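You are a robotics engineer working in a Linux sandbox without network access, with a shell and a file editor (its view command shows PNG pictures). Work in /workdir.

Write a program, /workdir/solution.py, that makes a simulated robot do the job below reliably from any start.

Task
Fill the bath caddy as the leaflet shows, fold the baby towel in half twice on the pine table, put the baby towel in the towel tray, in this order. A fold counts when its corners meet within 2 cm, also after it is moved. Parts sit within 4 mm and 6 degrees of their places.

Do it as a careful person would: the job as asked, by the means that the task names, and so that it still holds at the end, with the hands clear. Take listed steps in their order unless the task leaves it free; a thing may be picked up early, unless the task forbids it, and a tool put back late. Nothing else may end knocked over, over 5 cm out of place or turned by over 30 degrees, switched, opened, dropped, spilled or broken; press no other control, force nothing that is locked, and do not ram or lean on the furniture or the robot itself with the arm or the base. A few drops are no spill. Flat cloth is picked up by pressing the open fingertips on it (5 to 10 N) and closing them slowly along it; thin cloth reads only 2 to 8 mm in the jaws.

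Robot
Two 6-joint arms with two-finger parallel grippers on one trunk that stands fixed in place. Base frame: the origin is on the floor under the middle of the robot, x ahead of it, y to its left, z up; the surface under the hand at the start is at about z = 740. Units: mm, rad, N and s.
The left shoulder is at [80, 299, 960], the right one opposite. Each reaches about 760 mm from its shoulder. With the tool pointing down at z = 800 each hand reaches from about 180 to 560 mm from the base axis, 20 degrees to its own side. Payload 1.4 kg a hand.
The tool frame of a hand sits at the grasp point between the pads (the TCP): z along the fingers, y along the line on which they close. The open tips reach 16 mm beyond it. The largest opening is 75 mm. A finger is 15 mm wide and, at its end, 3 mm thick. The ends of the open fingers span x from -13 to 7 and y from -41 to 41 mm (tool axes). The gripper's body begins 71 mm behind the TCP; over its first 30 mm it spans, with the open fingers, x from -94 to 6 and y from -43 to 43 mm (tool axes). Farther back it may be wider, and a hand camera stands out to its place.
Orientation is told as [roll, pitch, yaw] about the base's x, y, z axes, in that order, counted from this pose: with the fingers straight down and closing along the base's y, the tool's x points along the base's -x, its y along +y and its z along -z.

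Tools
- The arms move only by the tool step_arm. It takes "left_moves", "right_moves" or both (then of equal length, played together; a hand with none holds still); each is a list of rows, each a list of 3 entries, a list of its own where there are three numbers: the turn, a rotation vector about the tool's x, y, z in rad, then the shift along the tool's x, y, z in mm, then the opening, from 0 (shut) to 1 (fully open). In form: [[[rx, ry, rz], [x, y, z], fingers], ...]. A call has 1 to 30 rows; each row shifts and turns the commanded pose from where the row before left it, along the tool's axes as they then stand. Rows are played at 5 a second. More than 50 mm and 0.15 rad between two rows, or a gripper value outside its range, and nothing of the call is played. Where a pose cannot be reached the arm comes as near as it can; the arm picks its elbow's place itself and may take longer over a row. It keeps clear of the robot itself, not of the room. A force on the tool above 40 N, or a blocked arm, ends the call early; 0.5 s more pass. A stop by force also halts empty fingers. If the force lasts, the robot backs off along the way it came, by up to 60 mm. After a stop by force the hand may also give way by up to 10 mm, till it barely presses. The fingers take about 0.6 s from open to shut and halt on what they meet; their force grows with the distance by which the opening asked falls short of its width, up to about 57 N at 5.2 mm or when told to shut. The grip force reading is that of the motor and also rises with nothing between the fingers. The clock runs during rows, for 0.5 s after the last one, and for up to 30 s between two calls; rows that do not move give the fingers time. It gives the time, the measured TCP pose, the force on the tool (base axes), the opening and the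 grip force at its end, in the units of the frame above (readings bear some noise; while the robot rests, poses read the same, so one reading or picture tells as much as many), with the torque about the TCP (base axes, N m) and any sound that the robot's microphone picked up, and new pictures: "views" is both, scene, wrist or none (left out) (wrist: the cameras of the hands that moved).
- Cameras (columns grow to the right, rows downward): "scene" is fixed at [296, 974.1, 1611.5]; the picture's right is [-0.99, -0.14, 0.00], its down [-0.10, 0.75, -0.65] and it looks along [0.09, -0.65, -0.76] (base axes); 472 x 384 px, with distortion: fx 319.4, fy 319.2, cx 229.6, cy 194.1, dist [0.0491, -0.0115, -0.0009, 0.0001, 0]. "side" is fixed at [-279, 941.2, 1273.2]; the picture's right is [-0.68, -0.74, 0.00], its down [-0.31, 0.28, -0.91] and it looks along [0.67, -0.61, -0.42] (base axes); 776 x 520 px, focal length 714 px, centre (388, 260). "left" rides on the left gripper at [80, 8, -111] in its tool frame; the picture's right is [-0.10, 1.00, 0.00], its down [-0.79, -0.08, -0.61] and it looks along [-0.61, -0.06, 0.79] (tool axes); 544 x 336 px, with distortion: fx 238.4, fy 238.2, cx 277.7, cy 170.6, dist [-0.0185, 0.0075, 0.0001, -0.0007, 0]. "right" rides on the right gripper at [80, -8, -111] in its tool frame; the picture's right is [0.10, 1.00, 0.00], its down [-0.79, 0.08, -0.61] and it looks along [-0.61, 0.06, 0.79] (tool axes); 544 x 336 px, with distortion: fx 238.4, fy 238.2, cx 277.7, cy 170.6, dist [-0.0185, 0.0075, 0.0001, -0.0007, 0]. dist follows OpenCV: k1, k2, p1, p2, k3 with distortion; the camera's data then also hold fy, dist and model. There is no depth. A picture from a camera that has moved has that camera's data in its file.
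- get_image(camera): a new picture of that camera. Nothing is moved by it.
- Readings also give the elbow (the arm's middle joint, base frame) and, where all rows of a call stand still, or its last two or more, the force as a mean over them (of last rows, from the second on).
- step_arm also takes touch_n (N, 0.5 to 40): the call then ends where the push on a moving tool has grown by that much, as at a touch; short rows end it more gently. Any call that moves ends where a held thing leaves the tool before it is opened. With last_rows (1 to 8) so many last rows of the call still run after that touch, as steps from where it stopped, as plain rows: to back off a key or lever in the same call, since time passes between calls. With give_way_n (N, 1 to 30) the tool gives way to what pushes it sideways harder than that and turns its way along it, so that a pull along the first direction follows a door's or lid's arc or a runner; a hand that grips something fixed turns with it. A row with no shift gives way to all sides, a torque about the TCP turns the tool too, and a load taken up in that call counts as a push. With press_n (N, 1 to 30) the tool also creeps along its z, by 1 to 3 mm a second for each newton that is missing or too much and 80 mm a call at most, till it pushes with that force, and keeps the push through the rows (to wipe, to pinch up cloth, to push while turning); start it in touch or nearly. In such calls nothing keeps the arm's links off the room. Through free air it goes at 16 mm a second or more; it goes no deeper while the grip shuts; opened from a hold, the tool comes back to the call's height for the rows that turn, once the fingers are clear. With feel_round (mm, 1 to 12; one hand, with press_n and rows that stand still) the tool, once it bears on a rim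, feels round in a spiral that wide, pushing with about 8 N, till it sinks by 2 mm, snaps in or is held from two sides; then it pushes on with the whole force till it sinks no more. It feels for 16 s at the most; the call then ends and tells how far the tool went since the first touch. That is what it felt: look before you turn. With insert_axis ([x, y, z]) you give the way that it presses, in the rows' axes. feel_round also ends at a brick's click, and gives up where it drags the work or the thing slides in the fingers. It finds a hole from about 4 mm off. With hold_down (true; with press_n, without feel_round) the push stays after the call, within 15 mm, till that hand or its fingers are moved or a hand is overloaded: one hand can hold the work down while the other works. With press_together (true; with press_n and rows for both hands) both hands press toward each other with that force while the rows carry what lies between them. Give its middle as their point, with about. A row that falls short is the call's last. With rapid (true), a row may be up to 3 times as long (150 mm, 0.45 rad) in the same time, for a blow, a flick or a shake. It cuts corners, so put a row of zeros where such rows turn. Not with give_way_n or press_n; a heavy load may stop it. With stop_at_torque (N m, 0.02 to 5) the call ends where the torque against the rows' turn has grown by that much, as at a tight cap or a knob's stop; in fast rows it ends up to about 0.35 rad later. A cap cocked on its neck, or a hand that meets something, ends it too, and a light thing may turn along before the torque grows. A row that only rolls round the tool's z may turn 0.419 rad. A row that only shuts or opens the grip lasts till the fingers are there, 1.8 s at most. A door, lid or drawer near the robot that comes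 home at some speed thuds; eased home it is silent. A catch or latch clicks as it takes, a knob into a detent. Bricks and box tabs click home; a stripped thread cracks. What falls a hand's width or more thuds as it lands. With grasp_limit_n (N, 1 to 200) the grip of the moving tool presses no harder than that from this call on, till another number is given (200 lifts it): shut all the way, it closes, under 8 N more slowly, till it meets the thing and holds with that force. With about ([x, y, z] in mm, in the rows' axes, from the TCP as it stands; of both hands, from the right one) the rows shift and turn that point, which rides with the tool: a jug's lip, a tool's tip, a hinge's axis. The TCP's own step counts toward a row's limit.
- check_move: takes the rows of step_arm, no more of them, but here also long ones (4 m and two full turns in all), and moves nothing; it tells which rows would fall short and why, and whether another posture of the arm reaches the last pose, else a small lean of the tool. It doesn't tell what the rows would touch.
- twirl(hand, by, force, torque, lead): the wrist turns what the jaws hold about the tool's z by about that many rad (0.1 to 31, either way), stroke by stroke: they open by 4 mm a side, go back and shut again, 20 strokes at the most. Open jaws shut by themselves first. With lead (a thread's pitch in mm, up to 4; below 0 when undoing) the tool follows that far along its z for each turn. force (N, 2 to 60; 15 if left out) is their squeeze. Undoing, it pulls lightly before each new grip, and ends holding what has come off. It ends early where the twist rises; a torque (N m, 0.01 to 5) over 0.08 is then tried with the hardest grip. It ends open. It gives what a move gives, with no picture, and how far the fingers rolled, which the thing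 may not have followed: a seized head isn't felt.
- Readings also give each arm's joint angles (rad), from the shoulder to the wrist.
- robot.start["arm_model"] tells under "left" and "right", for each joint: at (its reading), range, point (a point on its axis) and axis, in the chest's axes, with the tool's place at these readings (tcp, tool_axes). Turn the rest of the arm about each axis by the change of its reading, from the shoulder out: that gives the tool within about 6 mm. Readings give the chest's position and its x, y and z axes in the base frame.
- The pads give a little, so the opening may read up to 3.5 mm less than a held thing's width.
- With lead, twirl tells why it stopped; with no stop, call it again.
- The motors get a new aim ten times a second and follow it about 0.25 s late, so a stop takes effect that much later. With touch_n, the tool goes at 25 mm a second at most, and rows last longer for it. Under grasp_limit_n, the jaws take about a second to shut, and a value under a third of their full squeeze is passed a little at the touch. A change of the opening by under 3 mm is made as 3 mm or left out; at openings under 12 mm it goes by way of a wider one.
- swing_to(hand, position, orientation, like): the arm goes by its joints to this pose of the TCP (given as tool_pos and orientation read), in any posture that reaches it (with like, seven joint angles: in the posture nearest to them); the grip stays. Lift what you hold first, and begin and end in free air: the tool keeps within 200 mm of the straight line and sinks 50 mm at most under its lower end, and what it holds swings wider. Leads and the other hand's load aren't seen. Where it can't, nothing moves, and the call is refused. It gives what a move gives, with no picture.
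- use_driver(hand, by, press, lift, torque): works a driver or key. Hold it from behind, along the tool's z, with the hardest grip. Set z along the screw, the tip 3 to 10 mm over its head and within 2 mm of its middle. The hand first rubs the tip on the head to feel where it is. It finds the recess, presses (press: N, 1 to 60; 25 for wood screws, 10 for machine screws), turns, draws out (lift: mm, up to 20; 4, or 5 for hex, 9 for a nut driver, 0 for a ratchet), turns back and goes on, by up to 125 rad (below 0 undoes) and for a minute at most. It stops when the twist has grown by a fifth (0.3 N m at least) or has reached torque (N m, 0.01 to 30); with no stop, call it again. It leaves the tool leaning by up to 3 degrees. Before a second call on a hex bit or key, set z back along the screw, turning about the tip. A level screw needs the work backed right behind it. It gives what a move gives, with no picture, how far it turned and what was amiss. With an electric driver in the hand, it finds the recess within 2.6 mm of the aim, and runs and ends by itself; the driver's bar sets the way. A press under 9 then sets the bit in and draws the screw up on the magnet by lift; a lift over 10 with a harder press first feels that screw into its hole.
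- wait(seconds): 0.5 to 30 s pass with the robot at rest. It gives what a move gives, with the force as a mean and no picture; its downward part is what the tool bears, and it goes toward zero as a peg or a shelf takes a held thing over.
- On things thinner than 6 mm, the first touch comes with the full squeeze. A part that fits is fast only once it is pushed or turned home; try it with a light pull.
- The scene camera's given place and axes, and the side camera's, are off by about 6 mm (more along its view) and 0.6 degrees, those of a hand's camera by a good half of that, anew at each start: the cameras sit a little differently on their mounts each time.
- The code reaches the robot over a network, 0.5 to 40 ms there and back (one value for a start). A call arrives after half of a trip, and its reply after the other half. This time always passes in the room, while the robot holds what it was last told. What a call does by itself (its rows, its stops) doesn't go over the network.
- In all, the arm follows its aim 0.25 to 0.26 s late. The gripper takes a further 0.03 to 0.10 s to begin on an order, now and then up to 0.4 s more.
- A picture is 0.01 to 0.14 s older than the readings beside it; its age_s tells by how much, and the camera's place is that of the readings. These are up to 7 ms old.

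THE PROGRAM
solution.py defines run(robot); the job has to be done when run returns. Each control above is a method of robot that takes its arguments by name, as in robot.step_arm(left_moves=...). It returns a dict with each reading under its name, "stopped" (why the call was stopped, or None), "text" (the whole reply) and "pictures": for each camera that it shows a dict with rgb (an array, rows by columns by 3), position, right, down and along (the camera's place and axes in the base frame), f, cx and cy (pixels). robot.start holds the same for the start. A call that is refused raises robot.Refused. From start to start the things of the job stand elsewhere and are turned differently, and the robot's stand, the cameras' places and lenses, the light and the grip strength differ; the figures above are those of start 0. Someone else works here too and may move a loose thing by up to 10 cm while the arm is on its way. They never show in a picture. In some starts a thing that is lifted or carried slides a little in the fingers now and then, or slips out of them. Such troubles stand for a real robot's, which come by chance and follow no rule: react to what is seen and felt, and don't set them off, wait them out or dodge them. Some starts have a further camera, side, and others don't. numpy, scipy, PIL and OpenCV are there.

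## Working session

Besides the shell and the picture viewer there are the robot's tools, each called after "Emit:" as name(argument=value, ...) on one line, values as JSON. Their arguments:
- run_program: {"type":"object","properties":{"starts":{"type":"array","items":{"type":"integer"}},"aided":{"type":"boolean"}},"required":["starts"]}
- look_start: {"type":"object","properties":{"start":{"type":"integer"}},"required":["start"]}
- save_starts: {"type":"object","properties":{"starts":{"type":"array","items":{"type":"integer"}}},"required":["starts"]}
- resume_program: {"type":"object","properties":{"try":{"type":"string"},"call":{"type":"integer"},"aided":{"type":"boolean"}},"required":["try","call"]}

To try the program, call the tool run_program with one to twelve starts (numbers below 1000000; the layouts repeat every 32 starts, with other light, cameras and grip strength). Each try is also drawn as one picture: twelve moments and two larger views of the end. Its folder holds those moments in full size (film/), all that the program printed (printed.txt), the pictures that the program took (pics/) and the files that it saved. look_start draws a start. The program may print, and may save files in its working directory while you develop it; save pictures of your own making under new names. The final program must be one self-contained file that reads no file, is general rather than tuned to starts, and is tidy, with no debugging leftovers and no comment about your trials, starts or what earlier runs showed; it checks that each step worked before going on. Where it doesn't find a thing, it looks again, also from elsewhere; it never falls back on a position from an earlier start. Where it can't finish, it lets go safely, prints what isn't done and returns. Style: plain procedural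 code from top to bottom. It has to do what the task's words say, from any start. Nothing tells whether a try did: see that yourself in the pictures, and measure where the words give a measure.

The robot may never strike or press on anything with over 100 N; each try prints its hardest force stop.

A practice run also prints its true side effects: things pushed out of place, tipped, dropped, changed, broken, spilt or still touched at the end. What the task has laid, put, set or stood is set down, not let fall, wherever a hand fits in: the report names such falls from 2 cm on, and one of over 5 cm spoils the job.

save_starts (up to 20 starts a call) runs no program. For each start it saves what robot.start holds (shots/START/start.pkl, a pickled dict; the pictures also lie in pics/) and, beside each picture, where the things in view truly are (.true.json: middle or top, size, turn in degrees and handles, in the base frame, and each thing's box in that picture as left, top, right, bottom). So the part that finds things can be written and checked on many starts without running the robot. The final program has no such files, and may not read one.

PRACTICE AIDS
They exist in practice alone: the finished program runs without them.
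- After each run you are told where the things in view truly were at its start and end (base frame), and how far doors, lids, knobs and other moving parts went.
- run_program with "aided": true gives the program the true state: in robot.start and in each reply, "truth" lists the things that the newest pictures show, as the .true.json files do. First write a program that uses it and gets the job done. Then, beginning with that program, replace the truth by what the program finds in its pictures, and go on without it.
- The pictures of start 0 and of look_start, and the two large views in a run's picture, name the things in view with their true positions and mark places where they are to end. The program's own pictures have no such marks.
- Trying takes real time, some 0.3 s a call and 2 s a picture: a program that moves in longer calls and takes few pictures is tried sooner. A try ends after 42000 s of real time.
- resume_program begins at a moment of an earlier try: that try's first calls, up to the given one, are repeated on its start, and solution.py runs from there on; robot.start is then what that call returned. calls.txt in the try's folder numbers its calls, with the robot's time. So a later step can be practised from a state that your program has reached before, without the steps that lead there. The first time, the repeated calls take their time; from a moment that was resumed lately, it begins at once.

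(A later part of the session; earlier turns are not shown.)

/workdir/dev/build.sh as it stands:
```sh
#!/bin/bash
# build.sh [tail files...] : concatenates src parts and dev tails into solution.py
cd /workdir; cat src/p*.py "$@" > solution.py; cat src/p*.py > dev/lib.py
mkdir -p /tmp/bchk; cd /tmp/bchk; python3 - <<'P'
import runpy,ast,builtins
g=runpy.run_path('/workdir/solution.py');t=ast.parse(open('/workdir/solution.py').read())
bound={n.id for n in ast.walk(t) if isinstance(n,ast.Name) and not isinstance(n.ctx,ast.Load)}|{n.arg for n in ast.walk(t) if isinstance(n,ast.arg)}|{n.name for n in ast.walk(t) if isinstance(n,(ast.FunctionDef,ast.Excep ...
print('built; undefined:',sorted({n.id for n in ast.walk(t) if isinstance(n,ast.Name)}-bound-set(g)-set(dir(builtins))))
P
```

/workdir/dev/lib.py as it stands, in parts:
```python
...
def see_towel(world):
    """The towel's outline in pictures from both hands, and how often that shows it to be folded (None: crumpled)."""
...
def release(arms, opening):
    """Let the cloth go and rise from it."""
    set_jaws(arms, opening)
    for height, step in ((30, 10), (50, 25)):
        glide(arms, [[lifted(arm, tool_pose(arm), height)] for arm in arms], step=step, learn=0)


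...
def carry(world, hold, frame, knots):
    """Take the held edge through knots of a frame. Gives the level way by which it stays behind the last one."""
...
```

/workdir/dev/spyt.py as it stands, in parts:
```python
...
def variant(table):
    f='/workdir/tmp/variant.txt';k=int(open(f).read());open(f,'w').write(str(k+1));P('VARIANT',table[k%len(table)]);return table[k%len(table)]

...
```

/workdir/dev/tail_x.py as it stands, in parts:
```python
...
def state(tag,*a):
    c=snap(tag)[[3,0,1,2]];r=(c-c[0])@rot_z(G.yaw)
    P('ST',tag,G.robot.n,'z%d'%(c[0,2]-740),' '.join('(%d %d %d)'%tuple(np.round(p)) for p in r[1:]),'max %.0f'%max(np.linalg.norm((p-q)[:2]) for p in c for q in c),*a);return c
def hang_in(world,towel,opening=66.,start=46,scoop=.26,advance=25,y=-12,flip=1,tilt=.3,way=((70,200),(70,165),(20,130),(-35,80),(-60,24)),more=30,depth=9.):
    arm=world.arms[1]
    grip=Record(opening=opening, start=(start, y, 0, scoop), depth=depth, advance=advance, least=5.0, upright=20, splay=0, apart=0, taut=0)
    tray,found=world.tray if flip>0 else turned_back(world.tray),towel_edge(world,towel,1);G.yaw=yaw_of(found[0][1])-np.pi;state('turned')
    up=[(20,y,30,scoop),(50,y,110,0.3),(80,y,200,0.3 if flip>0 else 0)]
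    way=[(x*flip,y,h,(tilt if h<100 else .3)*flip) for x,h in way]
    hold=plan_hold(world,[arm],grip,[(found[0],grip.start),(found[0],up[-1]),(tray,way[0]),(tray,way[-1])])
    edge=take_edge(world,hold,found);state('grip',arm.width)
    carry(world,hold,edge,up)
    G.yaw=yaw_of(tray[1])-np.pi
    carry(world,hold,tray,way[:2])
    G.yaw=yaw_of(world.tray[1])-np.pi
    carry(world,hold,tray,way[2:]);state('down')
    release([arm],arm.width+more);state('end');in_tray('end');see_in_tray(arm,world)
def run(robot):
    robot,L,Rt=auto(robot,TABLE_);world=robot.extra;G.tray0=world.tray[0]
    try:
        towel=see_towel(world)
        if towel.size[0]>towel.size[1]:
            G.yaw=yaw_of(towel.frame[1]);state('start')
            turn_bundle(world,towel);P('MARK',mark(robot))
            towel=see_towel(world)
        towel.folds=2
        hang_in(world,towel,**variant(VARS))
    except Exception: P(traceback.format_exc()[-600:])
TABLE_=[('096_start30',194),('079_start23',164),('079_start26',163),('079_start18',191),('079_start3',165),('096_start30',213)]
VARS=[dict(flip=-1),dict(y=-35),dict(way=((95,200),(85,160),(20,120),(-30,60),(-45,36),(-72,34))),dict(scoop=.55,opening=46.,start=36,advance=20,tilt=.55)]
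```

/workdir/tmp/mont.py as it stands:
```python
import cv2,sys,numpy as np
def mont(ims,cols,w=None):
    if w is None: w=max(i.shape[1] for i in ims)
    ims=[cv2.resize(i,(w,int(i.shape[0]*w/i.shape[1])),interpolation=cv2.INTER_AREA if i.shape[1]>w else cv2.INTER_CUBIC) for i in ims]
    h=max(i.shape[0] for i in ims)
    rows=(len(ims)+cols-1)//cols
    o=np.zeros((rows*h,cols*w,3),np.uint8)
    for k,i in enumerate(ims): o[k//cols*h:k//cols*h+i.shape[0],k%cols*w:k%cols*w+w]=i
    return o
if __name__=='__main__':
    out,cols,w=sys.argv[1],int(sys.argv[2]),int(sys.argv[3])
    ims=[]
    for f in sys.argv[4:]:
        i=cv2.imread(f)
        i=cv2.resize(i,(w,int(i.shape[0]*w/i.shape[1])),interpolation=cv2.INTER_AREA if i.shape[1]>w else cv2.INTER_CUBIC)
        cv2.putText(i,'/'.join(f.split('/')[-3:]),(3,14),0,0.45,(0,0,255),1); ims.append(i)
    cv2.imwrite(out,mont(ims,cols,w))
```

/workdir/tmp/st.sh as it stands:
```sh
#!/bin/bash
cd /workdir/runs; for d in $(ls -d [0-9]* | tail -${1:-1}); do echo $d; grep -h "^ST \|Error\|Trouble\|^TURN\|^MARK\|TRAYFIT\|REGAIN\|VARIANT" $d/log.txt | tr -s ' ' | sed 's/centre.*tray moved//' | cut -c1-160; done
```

Emit:
resume_program(try="096_start30", call=213, aided=true)

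```text
start 30: the program ran to its end; ended at 371 s after 45 calls; force stops 0; side effects: none; picture: runs/097_start30/film.png
truly, at the start (base frame, mm): bath caddy middle [547.0, 278.0, 760.0], turned -90.0 degrees; bath foam bottle middle [741.0, 368.0, 802.0], turned -3.0 degrees; shampoo bottle middle [651.0, 606.0, 799.0], turned 52.0 degrees; body milk bottle middle [556.0, 579.0, 794.0], turned -13.0 degrees; massage oil bottle middle [302.0, 624.0, 789.0], turned -148.0 degrees; caddy divider middle [319.0, 497.0, 769.0], turned -71.0 degrees; caddy divider middle [336.0, 448.0, 769.0], turned -71.0 degrees; baby soap middle [547.0, 459.0, 752.0], turned 23.0 degrees; cream jar middle [404.0, 360.0, 763.0], turned 4.0 degrees; little duck middle [443.0, 488.0, 764.0], turned -135.0 degrees; baby hairbrush middle [312.0, 244.0, 805.0], turned -127.0 degrees; bath thermometer middle [363.0, 209.0, 797.0], turned -127.0 degrees; baby towel middle [480.0, 6.0, 745.0], its own corners [[298.0, 116.0, 743.0], [328.0, -142.0, 743.0], [659.0, -82.0, 743.0], [636.0, 143.0, 743.0]], 96% lying open; pine table top [645.0, 150.0, 740.0], turned -90.0 degrees; towel tray top [545.0, -323.0, 744.0], turned -98.0 degrees; slotted block middle [328.0, 472.0, 750.0], turned -71.0 degrees
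truly, at the end (base frame, mm): bath caddy middle [547.0, 278.0, 760.0], turned -90.0 degrees; bath foam bottle middle [741.0, 368.0, 802.0], turned -3.0 degrees; shampoo bottle middle [651.0, 606.0, 799.0], turned 52.0 degrees; body milk bottle middle [556.0, 579.0, 794.0], turned -13.0 degrees; massage oil bottle middle [302.0, 624.0, 789.0], turned -148.0 degrees; caddy divider middle [319.0, 497.0, 769.0], turned -71.0 degrees; caddy divider middle [336.0, 448.0, 769.0], turned -71.0 degrees; baby soap middle [547.0, 459.0, 752.0], turned 23.0 degrees; cream jar middle [404.0, 360.0, 763.0], turned 4.0 degrees; little duck middle [443.0, 488.0, 764.0], turned -135.0 degrees; baby hairbrush middle [312.0, 244.0, 805.0], turned -127.0 degrees; bath thermometer middle [363.0, 209.0, 797.0], turned -127.0 degrees; baby towel middle [536.0, -328.0, 756.0], its own corners [[491.0, -248.0, 760.0], [466.0, -246.0, 749.0], [442.0, -277.0, 764.0], [498.0, -254.0, 768.0]], 30% lying open; pine table top [645.0, 150.0, 740.0], turned -90.0 degrees; towel tray top [545.0, -323.0, 744.0], turned -98.0 degrees; towel tray middle [545.0, -323.0, 754.0], turned -98.0 degrees
```

Emit:
resume_program(try="096_start30", call=213, aided=true)

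```text
start 30: the program ran to its end; ended at 374 s after 47 calls; force stops 0; side effects: none; picture: runs/098_start30/film.png
truly, at the start (base frame, mm): bath caddy middle [547.0, 278.0, 760.0], turned -90.0 degrees; bath foam bottle middle [741.0, 368.0, 802.0], turned -3.0 degrees; shampoo bottle middle [651.0, 606.0, 799.0], turned 52.0 degrees; body milk bottle middle [556.0, 579.0, 794.0], turned -13.0 degrees; massage oil bottle middle [302.0, 624.0, 789.0], turned -148.0 degrees; caddy divider middle [319.0, 497.0, 769.0], turned -71.0 degrees; caddy divider middle [336.0, 448.0, 769.0], turned -71.0 degrees; baby soap middle [547.0, 459.0, 752.0], turned 23.0 degrees; cream jar middle [404.0, 360.0, 763.0], turned 4.0 degrees; little duck middle [443.0, 488.0, 764.0], turned -135.0 degrees; baby hairbrush middle [312.0, 244.0, 805.0], turned -127.0 degrees; bath thermometer middle [363.0, 209.0, 797.0], turned -127.0 degrees; baby towel middle [480.0, 6.0, 745.0], its own corners [[298.0, 116.0, 743.0], [328.0, -142.0, 743.0], [659.0, -82.0, 743.0], [636.0, 143.0, 743.0]], 96% lying open; pine table top [645.0, 150.0, 740.0], turned -90.0 degrees; towel tray top [545.0, -323.0, 744.0], turned -98.0 degrees; slotted block middle [328.0, 472.0, 750.0], turned -71.0 degrees
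truly, at the end (base frame, mm): bath caddy middle [547.0, 278.0, 760.0], turned -90.0 degrees; bath foam bottle middle [741.0, 368.0, 802.0], turned -3.0 degrees; shampoo bottle middle [651.0, 606.0, 799.0], turned 52.0 degrees; body milk bottle middle [556.0, 579.0, 794.0], turned -13.0 degrees; massage oil bottle middle [302.0, 624.0, 789.0], turned -148.0 degrees; caddy divider middle [319.0, 497.0, 769.0], turned -71.0 degrees; caddy divider middle [336.0, 448.0, 769.0], turned -71.0 degrees; baby soap middle [547.0, 459.0, 752.0], turned 23.0 degrees; cream jar middle [404.0, 360.0, 763.0], turned 4.0 degrees; little duck middle [443.0, 488.0, 764.0], turned -135.0 degrees; baby hairbrush middle [312.0, 244.0, 805.0], turned -127.0 degrees; bath thermometer middle [363.0, 209.0, 797.0], turned -127.0 degrees; baby towel middle [541.0, -329.0, 758.0], its own corners [[462.0, -376.0, 755.0], [454.0, -371.0, 757.0], [455.0, -360.0, 777.0], [465.0, -364.0, 749.0]], 26% lying open; pine table top [645.0, 150.0, 740.0], turned -90.0 degrees; towel tray top [545.0, -323.0, 744.0], turned -98.0 degrees; towel tray middle [545.0, -323.0, 754.0], turned -98.0 degrees
```

Emit:
resume_program(try="096_start30", call=213, aided=true)

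```text
start 30: the program ran to its end; ended at 375 s after 47 calls; force stops 0; side effects: none; picture: runs/099_start30/film.png
truly, at the start (base frame, mm): bath caddy middle [547.0, 278.0, 760.0], turned -90.0 degrees; bath foam bottle middle [741.0, 368.0, 802.0], turned -3.0 degrees; shampoo bottle middle [651.0, 606.0, 799.0], turned 52.0 degrees; body milk bottle middle [556.0, 579.0, 794.0], turned -13.0 degrees; massage oil bottle middle [302.0, 624.0, 789.0], turned -148.0 degrees; caddy divider middle [319.0, 497.0, 769.0], turned -71.0 degrees; caddy divider middle [336.0, 448.0, 769.0], turned -71.0 degrees; baby soap middle [547.0, 459.0, 752.0], turned 23.0 degrees; cream jar middle [404.0, 360.0, 763.0], turned 4.0 degrees; little duck middle [443.0, 488.0, 764.0], turned -135.0 degrees; baby hairbrush middle [312.0, 244.0, 805.0], turned -127.0 degrees; bath thermometer middle [363.0, 209.0, 797.0], turned -127.0 degrees; baby towel middle [480.0, 6.0, 745.0], its own corners [[298.0, 116.0, 743.0], [328.0, -142.0, 743.0], [659.0, -82.0, 743.0], [636.0, 143.0, 743.0]], 96% lying open; pine table top [645.0, 150.0, 740.0], turned -90.0 degrees; towel tray top [545.0, -323.0, 744.0], turned -98.0 degrees; slotted block middle [328.0, 472.0, 750.0], turned -71.0 degrees
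truly, at the end (base frame, mm): bath caddy middle [547.0, 278.0, 760.0], turned -90.0 degrees; bath foam bottle middle [741.0, 368.0, 802.0], turned -3.0 degrees; shampoo bottle middle [651.0, 606.0, 799.0], turned 52.0 degrees; body milk bottle middle [556.0, 579.0, 794.0], turned -13.0 degrees; massage oil bottle middle [302.0, 624.0, 789.0], turned -148.0 degrees; caddy divider middle [319.0, 497.0, 769.0], turned -71.0 degrees; caddy divider middle [336.0, 448.0, 769.0], turned -71.0 degrees; baby soap middle [547.0, 459.0, 752.0], turned 23.0 degrees; cream jar middle [404.0, 360.0, 763.0], turned 4.0 degrees; little duck middle [443.0, 488.0, 764.0], turned -135.0 degrees; baby hairbrush middle [312.0, 244.0, 805.0], turned -127.0 degrees; bath thermometer middle [363.0, 209.0, 797.0], turned -127.0 degrees; baby towel middle [528.0, -318.0, 755.0], its own corners [[450.0, -374.0, 752.0], [440.0, -373.0, 752.0], [438.0, -352.0, 767.0], [448.0, -367.0, 747.0]], 28% lying open; pine table top [645.0, 150.0, 740.0], turned -90.0 degrees; towel tray top [545.0, -323.0, 744.0], turned -98.0 degrees; towel tray middle [545.0, -323.0, 754.0], turned -98.0 degrees
```

Emit:
resume_program(try="096_start30", call=213, aided=true)

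```text
start 30: the program ran to its end; ended at 374 s after 47 calls; force stops 0; side effects: none; picture: runs/100_start30/film.png
truly, at the start (base frame, mm): bath caddy middle [547.0, 278.0, 760.0], turned -90.0 degrees; bath foam bottle middle [741.0, 368.0, 802.0], turned -3.0 degrees; shampoo bottle middle [651.0, 606.0, 799.0], turned 52.0 degrees; body milk bottle middle [556.0, 579.0, 794.0], turned -13.0 degrees; massage oil bottle middle [302.0, 624.0, 789.0], turned -148.0 degrees; caddy divider middle [319.0, 497.0, 769.0], turned -71.0 degrees; caddy divider middle [336.0, 448.0, 769.0], turned -71.0 degrees; baby soap middle [547.0, 459.0, 752.0], turned 23.0 degrees; cream jar middle [404.0, 360.0, 763.0], turned 4.0 degrees; little duck middle [443.0, 488.0, 764.0], turned -135.0 degrees; baby hairbrush middle [312.0, 244.0, 805.0], turned -127.0 degrees; bath thermometer middle [363.0, 209.0, 797.0], turned -127.0 degrees; baby towel middle [480.0, 6.0, 745.0], its own corners [[298.0, 116.0, 743.0], [328.0, -142.0, 743.0], [659.0, -82.0, 743.0], [636.0, 143.0, 743.0]], 96% lying open; pine table top [645.0, 150.0, 740.0], turned -90.0 degrees; towel tray top [545.0, -323.0, 744.0], turned -98.0 degrees; slotted block middle [328.0, 472.0, 750.0], turned -71.0 degrees
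truly, at the end (base frame, mm): bath caddy middle [547.0, 278.0, 760.0], turned -90.0 degrees; bath foam bottle middle [741.0, 368.0, 802.0], turned -3.0 degrees; shampoo bottle middle [651.0, 606.0, 799.0], turned 52.0 degrees; body milk bottle middle [556.0, 579.0, 794.0], turned -13.0 degrees; massage oil bottle middle [302.0, 624.0, 789.0], turned -148.0 degrees; caddy divider middle [319.0, 497.0, 769.0], turned -71.0 degrees; caddy divider middle [336.0, 448.0, 769.0], turned -71.0 degrees; baby soap middle [547.0, 459.0, 752.0], turned 23.0 degrees; cream jar middle [404.0, 360.0, 763.0], turned 4.0 degrees; little duck middle [443.0, 488.0, 764.0], turned -135.0 degrees; baby hairbrush middle [312.0, 244.0, 805.0], turned -127.0 degrees; bath thermometer middle [363.0, 209.0, 797.0], turned -127.0 degrees; baby towel middle [555.0, -321.0, 760.0], its own corners [[468.0, -377.0, 748.0], [461.0, -379.0, 754.0], [461.0, -359.0, 759.0], [563.0, -367.0, 747.0]], 26% lying open; pine table top [645.0, 150.0, 740.0], turned -90.0 degrees; towel tray top [545.0, -323.0, 744.0], turned -98.0 degrees; towel tray middle [545.0, -323.0, 754.0], turned -98.0 degrees
```

```bash
cd /workdir && tmp/st.sh 4
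```

```text
097_start30
VARIANT {'flip': -1}
ST turned 231 z3 (-9 6 7) (1 6 12) (-7 -11 18) max 19
ST grip 242 z12 (-6 13 7) (-7 12 26) (-19 0 34) max 19 9.2
ST down 249 z50 (11 -26 -6) (29 -37 -3) (36 -13 8) max 48
ST end 253 z28 (8 -5 -8) (33 -4 -19) (52 31 -4) max 61
TRAYFIT end box [-90 -69] [98 65]  [-0.2 1.1] 
098_start30
VARIANT {'y': -35}
ST turned 231 z3 (-9 6 7) (1 6 12) (-7 -11 18) max 19
ST grip 242 z11 (-2 8 10) (0 9 17) (-4 -8 32) max 18 9.0
ST down 250 z15 (-7 10 16) (-7 4 20) (-3 1 42) max 13
ST end 254 z9 (1 12 6) (10 8 8) (10 -3 28) max 17
TRAYFIT end box [-83 -75] [82 58]  [-0.2 1.1] 
099_start30
VARIANT {'way': ((95, 200), (85, 160), (20, 120), (-30, 60), (-45, 36), (-72, 34))}
ST turned 231 z3 (-9 6 7) (1 6 12) (-7 -11 18) max 19
ST grip 242 z12 (-3 10 2) (-10 10 5) (-19 1 33) max 19 9.0
ST down 250 z21 (-2 9 9) (-16 3 6) (-15 3 40) max 16
ST end 254 z7 (-3 7 5) (7 7 5) (12 -13 20) max 25
TRAYFIT end box [-98 -64] [74 66]  [-0.2 1.1] 
100_start30
VARIANT {'scoop': 0.55, 'opening': 46.0, 'start': 36, 'advance': 20, 'tilt': 0.55}
ST turned 231 z3 (-9 6 7) (1 6 12) (-7 -11 18) max 19
ST grip 242 z8 (-9 13 4) (-7 14 23) (-12 -4 25) max 19 7.5
ST down 250 z7 (94 20 7) (94 25 21) (90 7 29) max 98
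ST end 254 z7 (93 23 1) (99 26 7) (102 6 12) max 103
TRAYFIT end box [-75 -67] [91 53]  [-0.2 1.1] 
```

```bash
cd /workdir && python3 - <<'E'
s=open('dev/tail_x.py').read()
s=s.replace("more=30,depth=9.):","more=30,depth=9.,only=False):")
s=s.replace("    carry(world,hold,edge,up)\n","    if only: release([arm],arm.width+more);return state('end')\n    carry(world,hold,edge,up)\n")
s=s.replace("""        hang_in(world,towel,**variant(VARS))
""","""        for k,v in enumerate(variant(VARS)):
            if k: towel=see_towel(world);towel.folds=2
            hang_in(world,towel,**v)
""")
s=s[:s.index('VARS=')]+"VARS=[[dict(only=1,y=-30,advance=42),dict(only=1,y=-30,advance=30,scoop=.15),dict(only=1,y=-30)]]\n"
open('dev/tail_x.py','w').write(s)
E
echo 0 > tmp/variant.txt; dev/build.sh dev/common.py dev/spy.py dev/spyt.py dev/tail_x.py
```

```text
built; undefined: ['RESUME']
```

Emit:
resume_program(try="096_start30", call=213, aided=true)

```text
start 30: the program ran to its end; ended at 436 s after 97 calls; force stops 0; side effects: none; picture: runs/101_start30/film.png
truly, at the start (base frame, mm): bath caddy middle [547.0, 278.0, 760.0], turned -90.0 degrees; bath foam bottle middle [741.0, 368.0, 802.0], turned -3.0 degrees; shampoo bottle middle [651.0, 606.0, 799.0], turned 52.0 degrees; body milk bottle middle [556.0, 579.0, 794.0], turned -13.0 degrees; massage oil bottle middle [302.0, 624.0, 789.0], turned -148.0 degrees; caddy divider middle [319.0, 497.0, 769.0], turned -71.0 degrees; caddy divider middle [336.0, 448.0, 769.0], turned -71.0 degrees; baby soap middle [547.0, 459.0, 752.0], turned 23.0 degrees; cream jar middle [404.0, 360.0, 763.0], turned 4.0 degrees; little duck middle [443.0, 488.0, 764.0], turned -135.0 degrees; baby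 hairbrush middle [312.0, 244.0, 805.0], turned -127.0 degrees; bath thermometer middle [363.0, 209.0, 797.0], turned -127.0 degrees; baby towel middle [480.0, 6.0, 745.0], its own corners [[298.0, 116.0, 743.0], [328.0, -142.0, 743.0], [659.0, -82.0, 743.0], [636.0, 143.0, 743.0]], 96% lying open; pine table top [645.0, 150.0, 740.0], turned -90.0 degrees; towel tray top [545.0, -323.0, 744.0], turned -98.0 degrees; slotted block middle [328.0, 472.0, 750.0], turned -71.0 degrees
truly, at the end (base frame, mm): bath caddy middle [547.0, 278.0, 760.0], turned -90.0 degrees; bath foam bottle middle [741.0, 368.0, 802.0], turned -3.0 degrees; shampoo bottle middle [651.0, 606.0, 799.0], turned 52.0 degrees; body milk bottle middle [556.0, 579.0, 794.0], turned -13.0 degrees; massage oil bottle middle [302.0, 624.0, 789.0], turned -148.0 degrees; caddy divider middle [319.0, 497.0, 769.0], turned -71.0 degrees; caddy divider middle [336.0, 448.0, 769.0], turned -71.0 degrees; baby soap middle [547.0, 459.0, 752.0], turned 23.0 degrees; cream jar middle [404.0, 360.0, 763.0], turned 4.0 degrees; little duck middle [443.0, 488.0, 764.0], turned -135.0 degrees; baby hairbrush middle [312.0, 244.0, 805.0], turned -127.0 degrees; bath thermometer middle [363.0, 209.0, 797.0], turned -127.0 degrees; baby towel middle [431.0, -13.0, 751.0], its own corners [[524.0, -41.0, 750.0], [526.0, -44.0, 755.0], [510.0, -55.0, 767.0], [521.0, -51.0, 743.0]], 27% lying open; pine table top [645.0, 150.0, 740.0], turned -90.0 degrees; towel tray top [545.0, -323.0, 744.0], turned -98.0 degrees; slotted block middle [328.0, 472.0, 750.0], turned -71.0 degrees
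```

```bash
cd /workdir && tmp/st.sh 1; ls runs/098_start30/pics | grep png | tr '\n' ' '
```

```text
101_start30
VARIANT [{'only': 1, 'y': -30, 'advance': 42}, {'only': 1, 'y': -30, 'advance': 30, 'scoop': 0.15}, {'only': 1, 'y': -30}]
ST turned 231 z3 (-9 6 7) (1 6 12) (-7 -11 18) max 19
ST grip 242 z18 (-3 8 13) (-2 6 31) (-7 -6 29) max 15 8.1
ST end 246 z3 (-5 5 6) (0 5 12) (0 -15 20) max 20
ST turned 263 z3 (-4 5 6) (1 5 12) (-3 -14 20) max 20
ST grip 274 z11 (-9 6 11) (-6 10 21) (-13 -8 32) max 19 10.6
ST end 278 z3 (-4 4 6) (0 7 11) (0 -12 23) max 19
ST turned 295 z3 (-4 5 6) (0 7 11) (-1 -12 23) max 19
ST grip 306 z12 (-9 9 11) (-4 14 17) (-7 -12 34) max 26 7.9
ST end 310 z3 (-7 7 7) (-4 8 12) (-2 -12 24) max 20
251_right.png 252_side.png 256_left.png 260_right.png 264_left.png 269_right.png 270_side.png 276_right.png 281_side.png 282_side.png 284_side.png 287_side.png 289_side.png 290_side.png 295_side.png 296_scene.png 301_right.png 
```

```bash
cd /workdir && python3 - <<'E'
s=open('dev/tail_x.py').read()
s=s[:s.index('VARS=')]+"VARS=[[dict(y=-30,way=((70,200),(70,165),(20,130),(-35,80),(-56,34),(-56,6)))],[dict(y=-30,more=50,way=((70,200),(70,165),(20,130),(-35,80),(-56,34),(-56,14)))]]\n"
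open('dev/tail_x.py','w').write(s)
E
echo 0 > tmp/variant.txt; dev/build.sh dev/common.py dev/spy.py dev/spyt.py dev/tail_x.py
```

```text
built; undefined: ['RESUME']
```

Emit:
resume_program(try="096_start30", call=213, aided=true)

```text
start 30: the program ran to its end; ended at 374 s after 47 calls; force stops 0; side effects: none; picture: runs/102_start30/film.png
truly, at the start (base frame, mm): bath caddy middle [547.0, 278.0, 760.0], turned -90.0 degrees; bath foam bottle middle [741.0, 368.0, 802.0], turned -3.0 degrees; shampoo bottle middle [651.0, 606.0, 799.0], turned 52.0 degrees; body milk bottle middle [556.0, 579.0, 794.0], turned -13.0 degrees; massage oil bottle middle [302.0, 624.0, 789.0], turned -148.0 degrees; caddy divider middle [319.0, 497.0, 769.0], turned -71.0 degrees; caddy divider middle [336.0, 448.0, 769.0], turned -71.0 degrees; baby soap middle [547.0, 459.0, 752.0], turned 23.0 degrees; cream jar middle [404.0, 360.0, 763.0], turned 4.0 degrees; little duck middle [443.0, 488.0, 764.0], turned -135.0 degrees; baby hairbrush middle [312.0, 244.0, 805.0], turned -127.0 degrees; bath thermometer middle [363.0, 209.0, 797.0], turned -127.0 degrees; baby towel middle [480.0, 6.0, 745.0], its own corners [[298.0, 116.0, 743.0], [328.0, -142.0, 743.0], [659.0, -82.0, 743.0], [636.0, 143.0, 743.0]], 96% lying open; pine table top [645.0, 150.0, 740.0], turned -90.0 degrees; towel tray top [545.0, -323.0, 744.0], turned -98.0 degrees; slotted block middle [328.0, 472.0, 750.0], turned -71.0 degrees
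truly, at the end (base frame, mm): bath caddy middle [547.0, 278.0, 760.0], turned -90.0 degrees; bath foam bottle middle [741.0, 368.0, 802.0], turned -3.0 degrees; shampoo bottle middle [651.0, 606.0, 799.0], turned 52.0 degrees; body milk bottle middle [556.0, 579.0, 794.0], turned -13.0 degrees; massage oil bottle middle [302.0, 624.0, 789.0], turned -148.0 degrees; caddy divider middle [319.0, 497.0, 769.0], turned -71.0 degrees; caddy divider middle [336.0, 448.0, 769.0], turned -71.0 degrees; baby soap middle [547.0, 459.0, 752.0], turned 23.0 degrees; cream jar middle [404.0, 360.0, 763.0], turned 4.0 degrees; little duck middle [443.0, 488.0, 764.0], turned -135.0 degrees; baby hairbrush middle [312.0, 244.0, 805.0], turned -127.0 degrees; bath thermometer middle [363.0, 209.0, 797.0], turned -127.0 degrees; baby towel middle [564.0, -322.0, 755.0], its own corners [[489.0, -381.0, 750.0], [478.0, -377.0, 752.0], [478.0, -358.0, 766.0], [488.0, -367.0, 747.0]], 27% lying open; pine table top [645.0, 150.0, 740.0], turned -90.0 degrees; towel tray top [545.0, -323.0, 744.0], turned -98.0 degrees; towel tray middle [545.0, -323.0, 754.0], turned -98.0 degrees
```

Emit:
resume_program(try="096_start30", call=213, aided=true)

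```text
start 30: the program ran to its end; ended at 374 s after 47 calls; force stops 0; side effects: none; picture: runs/103_start30/film.png
truly, at the start (base frame, mm): bath caddy middle [547.0, 278.0, 760.0], turned -90.0 degrees; bath foam bottle middle [741.0, 368.0, 802.0], turned -3.0 degrees; shampoo bottle middle [651.0, 606.0, 799.0], turned 52.0 degrees; body milk bottle middle [556.0, 579.0, 794.0], turned -13.0 degrees; massage oil bottle middle [302.0, 624.0, 789.0], turned -148.0 degrees; caddy divider middle [319.0, 497.0, 769.0], turned -71.0 degrees; caddy divider middle [336.0, 448.0, 769.0], turned -71.0 degrees; baby soap middle [547.0, 459.0, 752.0], turned 23.0 degrees; cream jar middle [404.0, 360.0, 763.0], turned 4.0 degrees; little duck middle [443.0, 488.0, 764.0], turned -135.0 degrees; baby hairbrush middle [312.0, 244.0, 805.0], turned -127.0 degrees; bath thermometer middle [363.0, 209.0, 797.0], turned -127.0 degrees; baby towel middle [480.0, 6.0, 745.0], its own corners [[298.0, 116.0, 743.0], [328.0, -142.0, 743.0], [659.0, -82.0, 743.0], [636.0, 143.0, 743.0]], 96% lying open; pine table top [645.0, 150.0, 740.0], turned -90.0 degrees; towel tray top [545.0, -323.0, 744.0], turned -98.0 degrees; slotted block middle [328.0, 472.0, 750.0], turned -71.0 degrees
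truly, at the end (base frame, mm): bath caddy middle [547.0, 278.0, 760.0], turned -90.0 degrees; bath foam bottle middle [741.0, 368.0, 802.0], turned -3.0 degrees; shampoo bottle middle [651.0, 606.0, 799.0], turned 52.0 degrees; body milk bottle middle [556.0, 579.0, 794.0], turned -13.0 degrees; massage oil bottle middle [302.0, 624.0, 789.0], turned -148.0 degrees; caddy divider middle [319.0, 497.0, 769.0], turned -71.0 degrees; caddy divider middle [336.0, 448.0, 769.0], turned -71.0 degrees; baby soap middle [547.0, 459.0, 752.0], turned 23.0 degrees; cream jar middle [404.0, 360.0, 763.0], turned 4.0 degrees; little duck middle [443.0, 488.0, 764.0], turned -135.0 degrees; baby hairbrush middle [312.0, 244.0, 805.0], turned -127.0 degrees; bath thermometer middle [363.0, 209.0, 797.0], turned -127.0 degrees; baby towel middle [558.0, -324.0, 756.0], its own corners [[477.0, -378.0, 753.0], [470.0, -376.0, 759.0], [473.0, -359.0, 766.0], [476.0, -371.0, 747.0]], 27% lying open; pine table top [645.0, 150.0, 740.0], turned -90.0 degrees; towel tray top [545.0, -323.0, 744.0], turned -98.0 degrees; towel tray middle [545.0, -323.0, 754.0], turned -98.0 degrees
```

```bash
cd /workdir && tmp/st.sh 2; cd tmp; python3 tv.py 098_start30:300 102_start30:300 103_start30:300 096_start30:300
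```

```text
102_start30
VARIANT [{'y': -30, 'way': ((70, 200), (70, 165), (20, 130), (-35, 80), (-56, 34), (-56, 6))}]
ST turned 231 z3 (-9 6 7) (1 6 12) (-7 -11 18) max 19
ST grip 242 z15 (1 7 6) (-6 13 22) (-9 -4 29) max 17 8.6
ST down 250 z16 (2 10 5) (0 9 26) (-3 -2 32) max 13
ST end 254 z7 (-3 14 3) (9 11 5) (11 -8 19) max 25
TRAYFIT end box [-61 -62] [106 68]  [-0.2 1.1] 
103_start30
VARIANT [{'y': -30, 'more': 50, 'way': ((70, 200), (70, 165), (20, 130), (-35, 80), (-56, 34), (-56, 14))}]
ST turned 231 z3 (-9 6 7) (1 6 12) (-7 -11 18) max 19
ST grip 242 z13 (0 7 9) (-3 5 32) (-7 -5 32) max 14 7.7
ST down 250 z13 (-3 8 9) (1 3 34) (-2 -4 36) max 12
ST end 254 z7 (-2 7 6) (5 6 12) (5 -11 19) max 19
TRAYFIT end box [-66 -62] [98 65]  [-0.2 1.1] 
```

View /workdir/tmp/a.png

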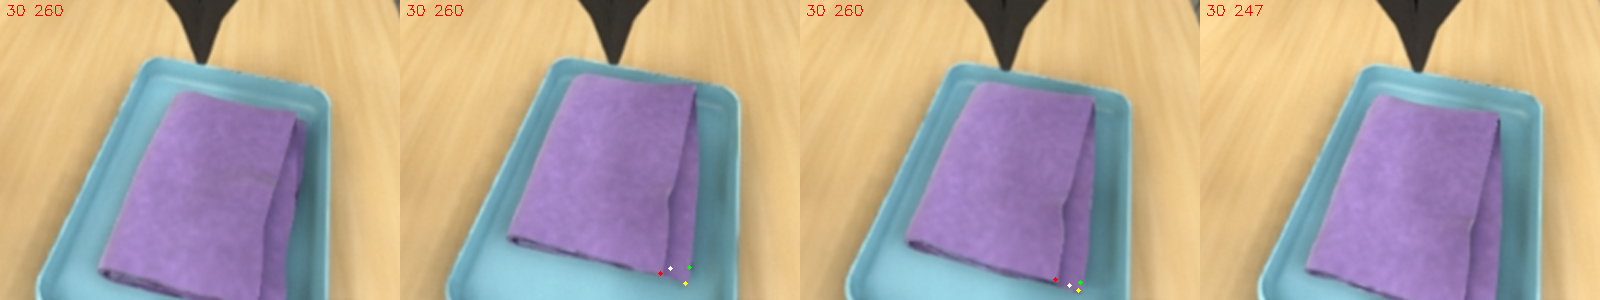

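```bash
cd /workdir; cd tmp; cat > r1.py <<'E'
import sys,re,glob,numpy as np
np.set_printoptions(precision=1,suppress=True,linewidth=200)
rows=[]
for run in sys.argv[1].split(','):
  for d in sorted(glob.glob('/workdir/runs/%s*'%run),key=lambda d:int(d.split('start')[-1])):
    stage=None;last=None
    for l in open(d+'/log.txt'):
        if l.startswith('STAGE'): stage=int(l.split()[1])
        if stage!=1: continue
        if l.startswith(' GRIP'): m=re.search(r'\[(\S+)\] \[(\S+)\] (\w) s(\S+) d(\d*)',l);g=(float(m[1]),float(m[2]),m[3],float(m[4]),int(m[5] or 0))
        if l.startswith(' EDGE') and 'yaw' in l: yaw=np.radians(float(re.search(r'yaw (\S+)',l)[1]));ep=np.array(l[l.index('[')+1:l.index(']')].split(),float);half=float(re.search(r'half (\S+)',l)[1])
        if l.startswith(' CARRY'): a=re.findall(r'array\(\[([^\]]*)\]',l);ms,tl=[np.array(x.split(','),float) for x in a[:2]]
        if l.startswith('SNAP') and '[' in l:
            c=np.array(l[l.index('[')+1:l.index(']')].split(),float).reshape(4,3)
            if l.split()[1]=='fold2':
                R=np.array([[np.cos(yaw),-np.sin(yaw),0],[np.sin(yaw),np.cos(yaw),0],[0,0,1]]);o=np.r_[ep,740]+R[:,0]*half
                A,B=(last-o)@R,(c-o)@R
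                if abs(B[0,0]-B[3,0])<16: rows.append((d[-11:].replace('_start','_'),g,A,B,ms,tl))
            last=c
for n,g,A,B,ms,tl in sorted(rows,key=lambda r:r[1][2]):
    print('%-7s'%n[-6:],'%s w%.1f a%.2f s%.2f d%d'%(g[2],g[0],g[1],g[3],g[4]),'t%d'%tl[1],'m(%d %d %d)'%tuple(ms),'L1(%d %d) L2(%d %d)'%(*B[3,:2],*B[0,:2]),'pre3(%d %d %d) pre4(%d %d %d)'%(*A[1],*A[2]),'L3(%d %d) L4(%d %d)'%(*B[1,:2],*B[2,:2]))
X=np.array([[1,*A[1,1:],*A[2,1:]] for n,g,A,B,ms,tl in rows]);Y=np.array([(B[1,1]+B[2,1])/2 for n,g,A,B,ms,tl in rows])
w=np.linalg.lstsq(X,Y,rcond=None)[0];print(Y.std(),w*10,(Y-X@w).std())
E
python3 r1.py 077,078,079,093
```

```text
/077_8  l w5.5 a-0.20 s0.25 d0 t-12 m(1 0 4) L1(3 -7) L2(-6 0) pre3(0 -14 37) pre4(-3 -23 40) L3(1 -6) L4(-1 -16)
077_10  l w8.8 a-0.05 s0.18 d0 t-14 m(4 0 2) L1(3 -6) L2(-2 0) pre3(-1 -55 66) pre4(-7 -70 49) L3(6 14) L4(8 2)
077_12  l w4.3 a-0.05 s0.25 d0 t-14 m(0 2 0) L1(5 -14) L2(-4 -3) pre3(0 -18 41) pre4(-2 -25 43) L3(0 -5) L4(0 -17)
077_18  l w6.3 a0.00 s0.25 d0 t-14 m(-1 2 0) L1(4 -5) L2(-2 -2) pre3(-3 -11 40) pre4(-6 -25 44) L3(-1 -1) L4(-3 -16)
077_22  l w5.5 a-0.10 s0.25 d0 t-14 m(-1 0 0) L1(4 -13) L2(-5 -2) pre3(2 -22 36) pre4(-3 -28 42) L3(3 -14) L4(-2 -20)
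077_31  l w4.0 a-0.15 s0.25 d0 t-13 m(0 2 0) L1(5 -6) L2(-3 -2) pre3(-7 -4 31) pre4(-10 -20 40) L3(-4 -1) L4(-8 -13)
/078_7  l w5.5 a-0.10 s0.25 d0 t-15 m(-1 0 0) L1(1 -10) L2(-4 0) pre3(-7 -6 34) pre4(-13 -21 36) L3(-9 1) L4(-13 -14)
/079_1  l w5.0 a-0.10 s0.25 d0 t-16 m(-1 0 0) L1(1 -18) L2(-11 -17) pre3(0 -18 40) pre4(4 -28 30) L3(0 -18) L4(4 -28)
079_18  l w5.6 a0.00 s0.24 d0 t-14 m(0 0 0) L1(5 -11) L2(-1 -3) pre3(0 -12 31) pre4(-7 -25 47) L3(2 -8) L4(-4 -13)
093_12  l w4.6 a-0.05 s0.25 d0 t-14 m(0 3 0) L1(3 -16) L2(-1 -3) pre3(0 -25 56) pre4(-13 -31 57) L3(-1 -3) L4(-9 -15)
/077_0  r w6.6 a-0.05 s0.25 d120 t-4 m(0 -2 0) L1(7 -3) L2(-2 4) pre3(7 -20 40) pre4(3 -26 50) L3(8 -10) L4(5 -13)
/077_4  r w5.6 a0.00 s0.25 d120 t5 m(-1 -3 -2) L1(-16 2) L2(-6 3) pre3(23 -29 22) pre4(2 -35 31) L3(18 -24) L4(2 -32)
077_14  r w6.7 a-0.05 s0.12 d90 t0 m(0 -2 0) L1(5 -2) L2(-3 0) pre3(-7 -15 60) pre4(-10 -44 53) L3(-5 17) L4(-9 -10)
077_17  r w5.6 a0.00 s0.25 d90 t-5 m(0 -2 0) L1(4 0) L2(-3 0) pre3(4 -17 62) pre4(7 -32 51) L3(10 0) L4(10 -23)
077_19  r w4.9 a-0.05 s0.20 d120 t10 m(-1 -1 3) L1(3 -13) L2(-3 -4) pre3(-3 -6 32) pre4(-8 -31 47) L3(0 -2) L4(-9 -15)
077_20  r w6.5 a0.00 s0.25 d60 t-14 m(0 2 -1) L1(5 -1) L2(-1 0) pre3(0 -20 61) pre4(-12 -49 65) L3(3 7) L4(-6 -13)
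/078_9  r w5.5 a0.00 s0.25 d120 t-5 m(-2 9 4) L1(1 4) L2(0 -2) pre3(4 -46 61) pre4(10 -40 51) L3(2 26) L4(14 -2)
078_21  r w4.1 a-0.05 s0.25 d90 t-9 m(1 2 0) L1(7 -2) L2(0 2) pre3(-3 -1 30) pre4(-5 -18 42) L3(-1 1) L4(-3 -9)
078_24  r w6.6 a-0.05 s0.25 d120 t0 m(0 -2 0) L1(3 -9) L2(-2 2) pre3(3 -19 39) pre4(-2 -23 46) L3(5 -10) L4(0 -15)
078_27  r w4.1 a0.00 s0.25 d120 t0 m(0 0 0) L1(12 -8) L2(0 0) pre3(11 -21 47) pre4(4 -30 56) L3(13 -1) L4(11 -9)
/079_3  r w5.3 a0.00 s0.25 d60 t-9 m(1 0 2) L1(1 -8) L2(-1 -1) pre3(-2 -10 38) pre4(-8 -33 52) L3(-3 0) L4(-5 -12)
079_23  r w8.1 a0.00 s0.08 d120 t-9 m(2 0 0) L1(8 -6) L2(2 0) pre3(4 -56 66) pre4(-3 -71 44) L3(14 12) L4(14 0)
079_26  r w3.7 a-0.05 s0.25 d150 t0 m(0 1 0) L1(10 -2) L2(2 3) pre3(1 0 28) pre4(-2 -21 45) L3(4 2) L4(1 -10)
079_30  r w5.5 a-0.05 s0.25 d120 t-4 m(0 0 0) L1(5 -5) L2(-3 0) pre3(6 -48 58) pre4(-16 -69 66) L3(5 0) L4(-2 -16)
/093_6  r w7.9 a-0.05 s0.25 d120 t-9 m(1 0 0) L1(8 -13) L2(1 1) pre3(10 -25 46) pre4(-8 -36 58) L3(9 -8) L4(-8 -9)
/093_8  r w4.8 a-0.15 s0.25 d120 t26 m(1 -4 -5) L1(-8 -13) L2(-10 -2) pre3(8 -13 31) pre4(-2 -24 35) L3(8 -9) L4(-2 -20)
/093_9  r w5.9 a-0.05 s0.25 d120 t-9 m(1 1 0) L1(0 -3) L2(0 2) pre3(0 -9 37) pre4(-1 -24 45) L3(3 -1) L4(0 -14)
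093_13  r w5.1 a-0.05 s0.25 d120 t-4 m(0 -1 0) L1(3 -10) L2(0 0) pre3(8 -17 38) pre4(0 -25 42) L3(6 -7) L4(0 -17)
093_14  r w4.9 a-0.05 s0.25 d120 t-4 m(0 -1 0) L1(1 -8) L2(0 1) pre3(7 -14 37) pre4(-2 -25 37) L3(5 -5) L4(-3 -19)
093_15  r w6.4 a-0.05 s0.18 d120 t9 m(-1 -4 0) L1(-1 -5) L2(-4 2) pre3(0 -20 53) pre4(-11 -49 49) L3(0 1) L4(-10 -19)
093_23  r w4.1 a-0.05 s0.25 d120 t0 m(2 2 0) L1(-14 0) L2(0 1) pre3(6 -59 52) pre4(-10 -45 41) L3(13 5) L4(-10 -22)
093_34  r w4.6 a-0.05 s0.25 d120 t-9 m(6 8 4) L1(13 -13) L2(1 4) pre3(7 -10 48) pre4(0 -19 60) L3(5 7) L4(-4 9)
8.503339887776082 [-329.     0.8    4.3    0.2    1.8] 6.4598673709407315
```

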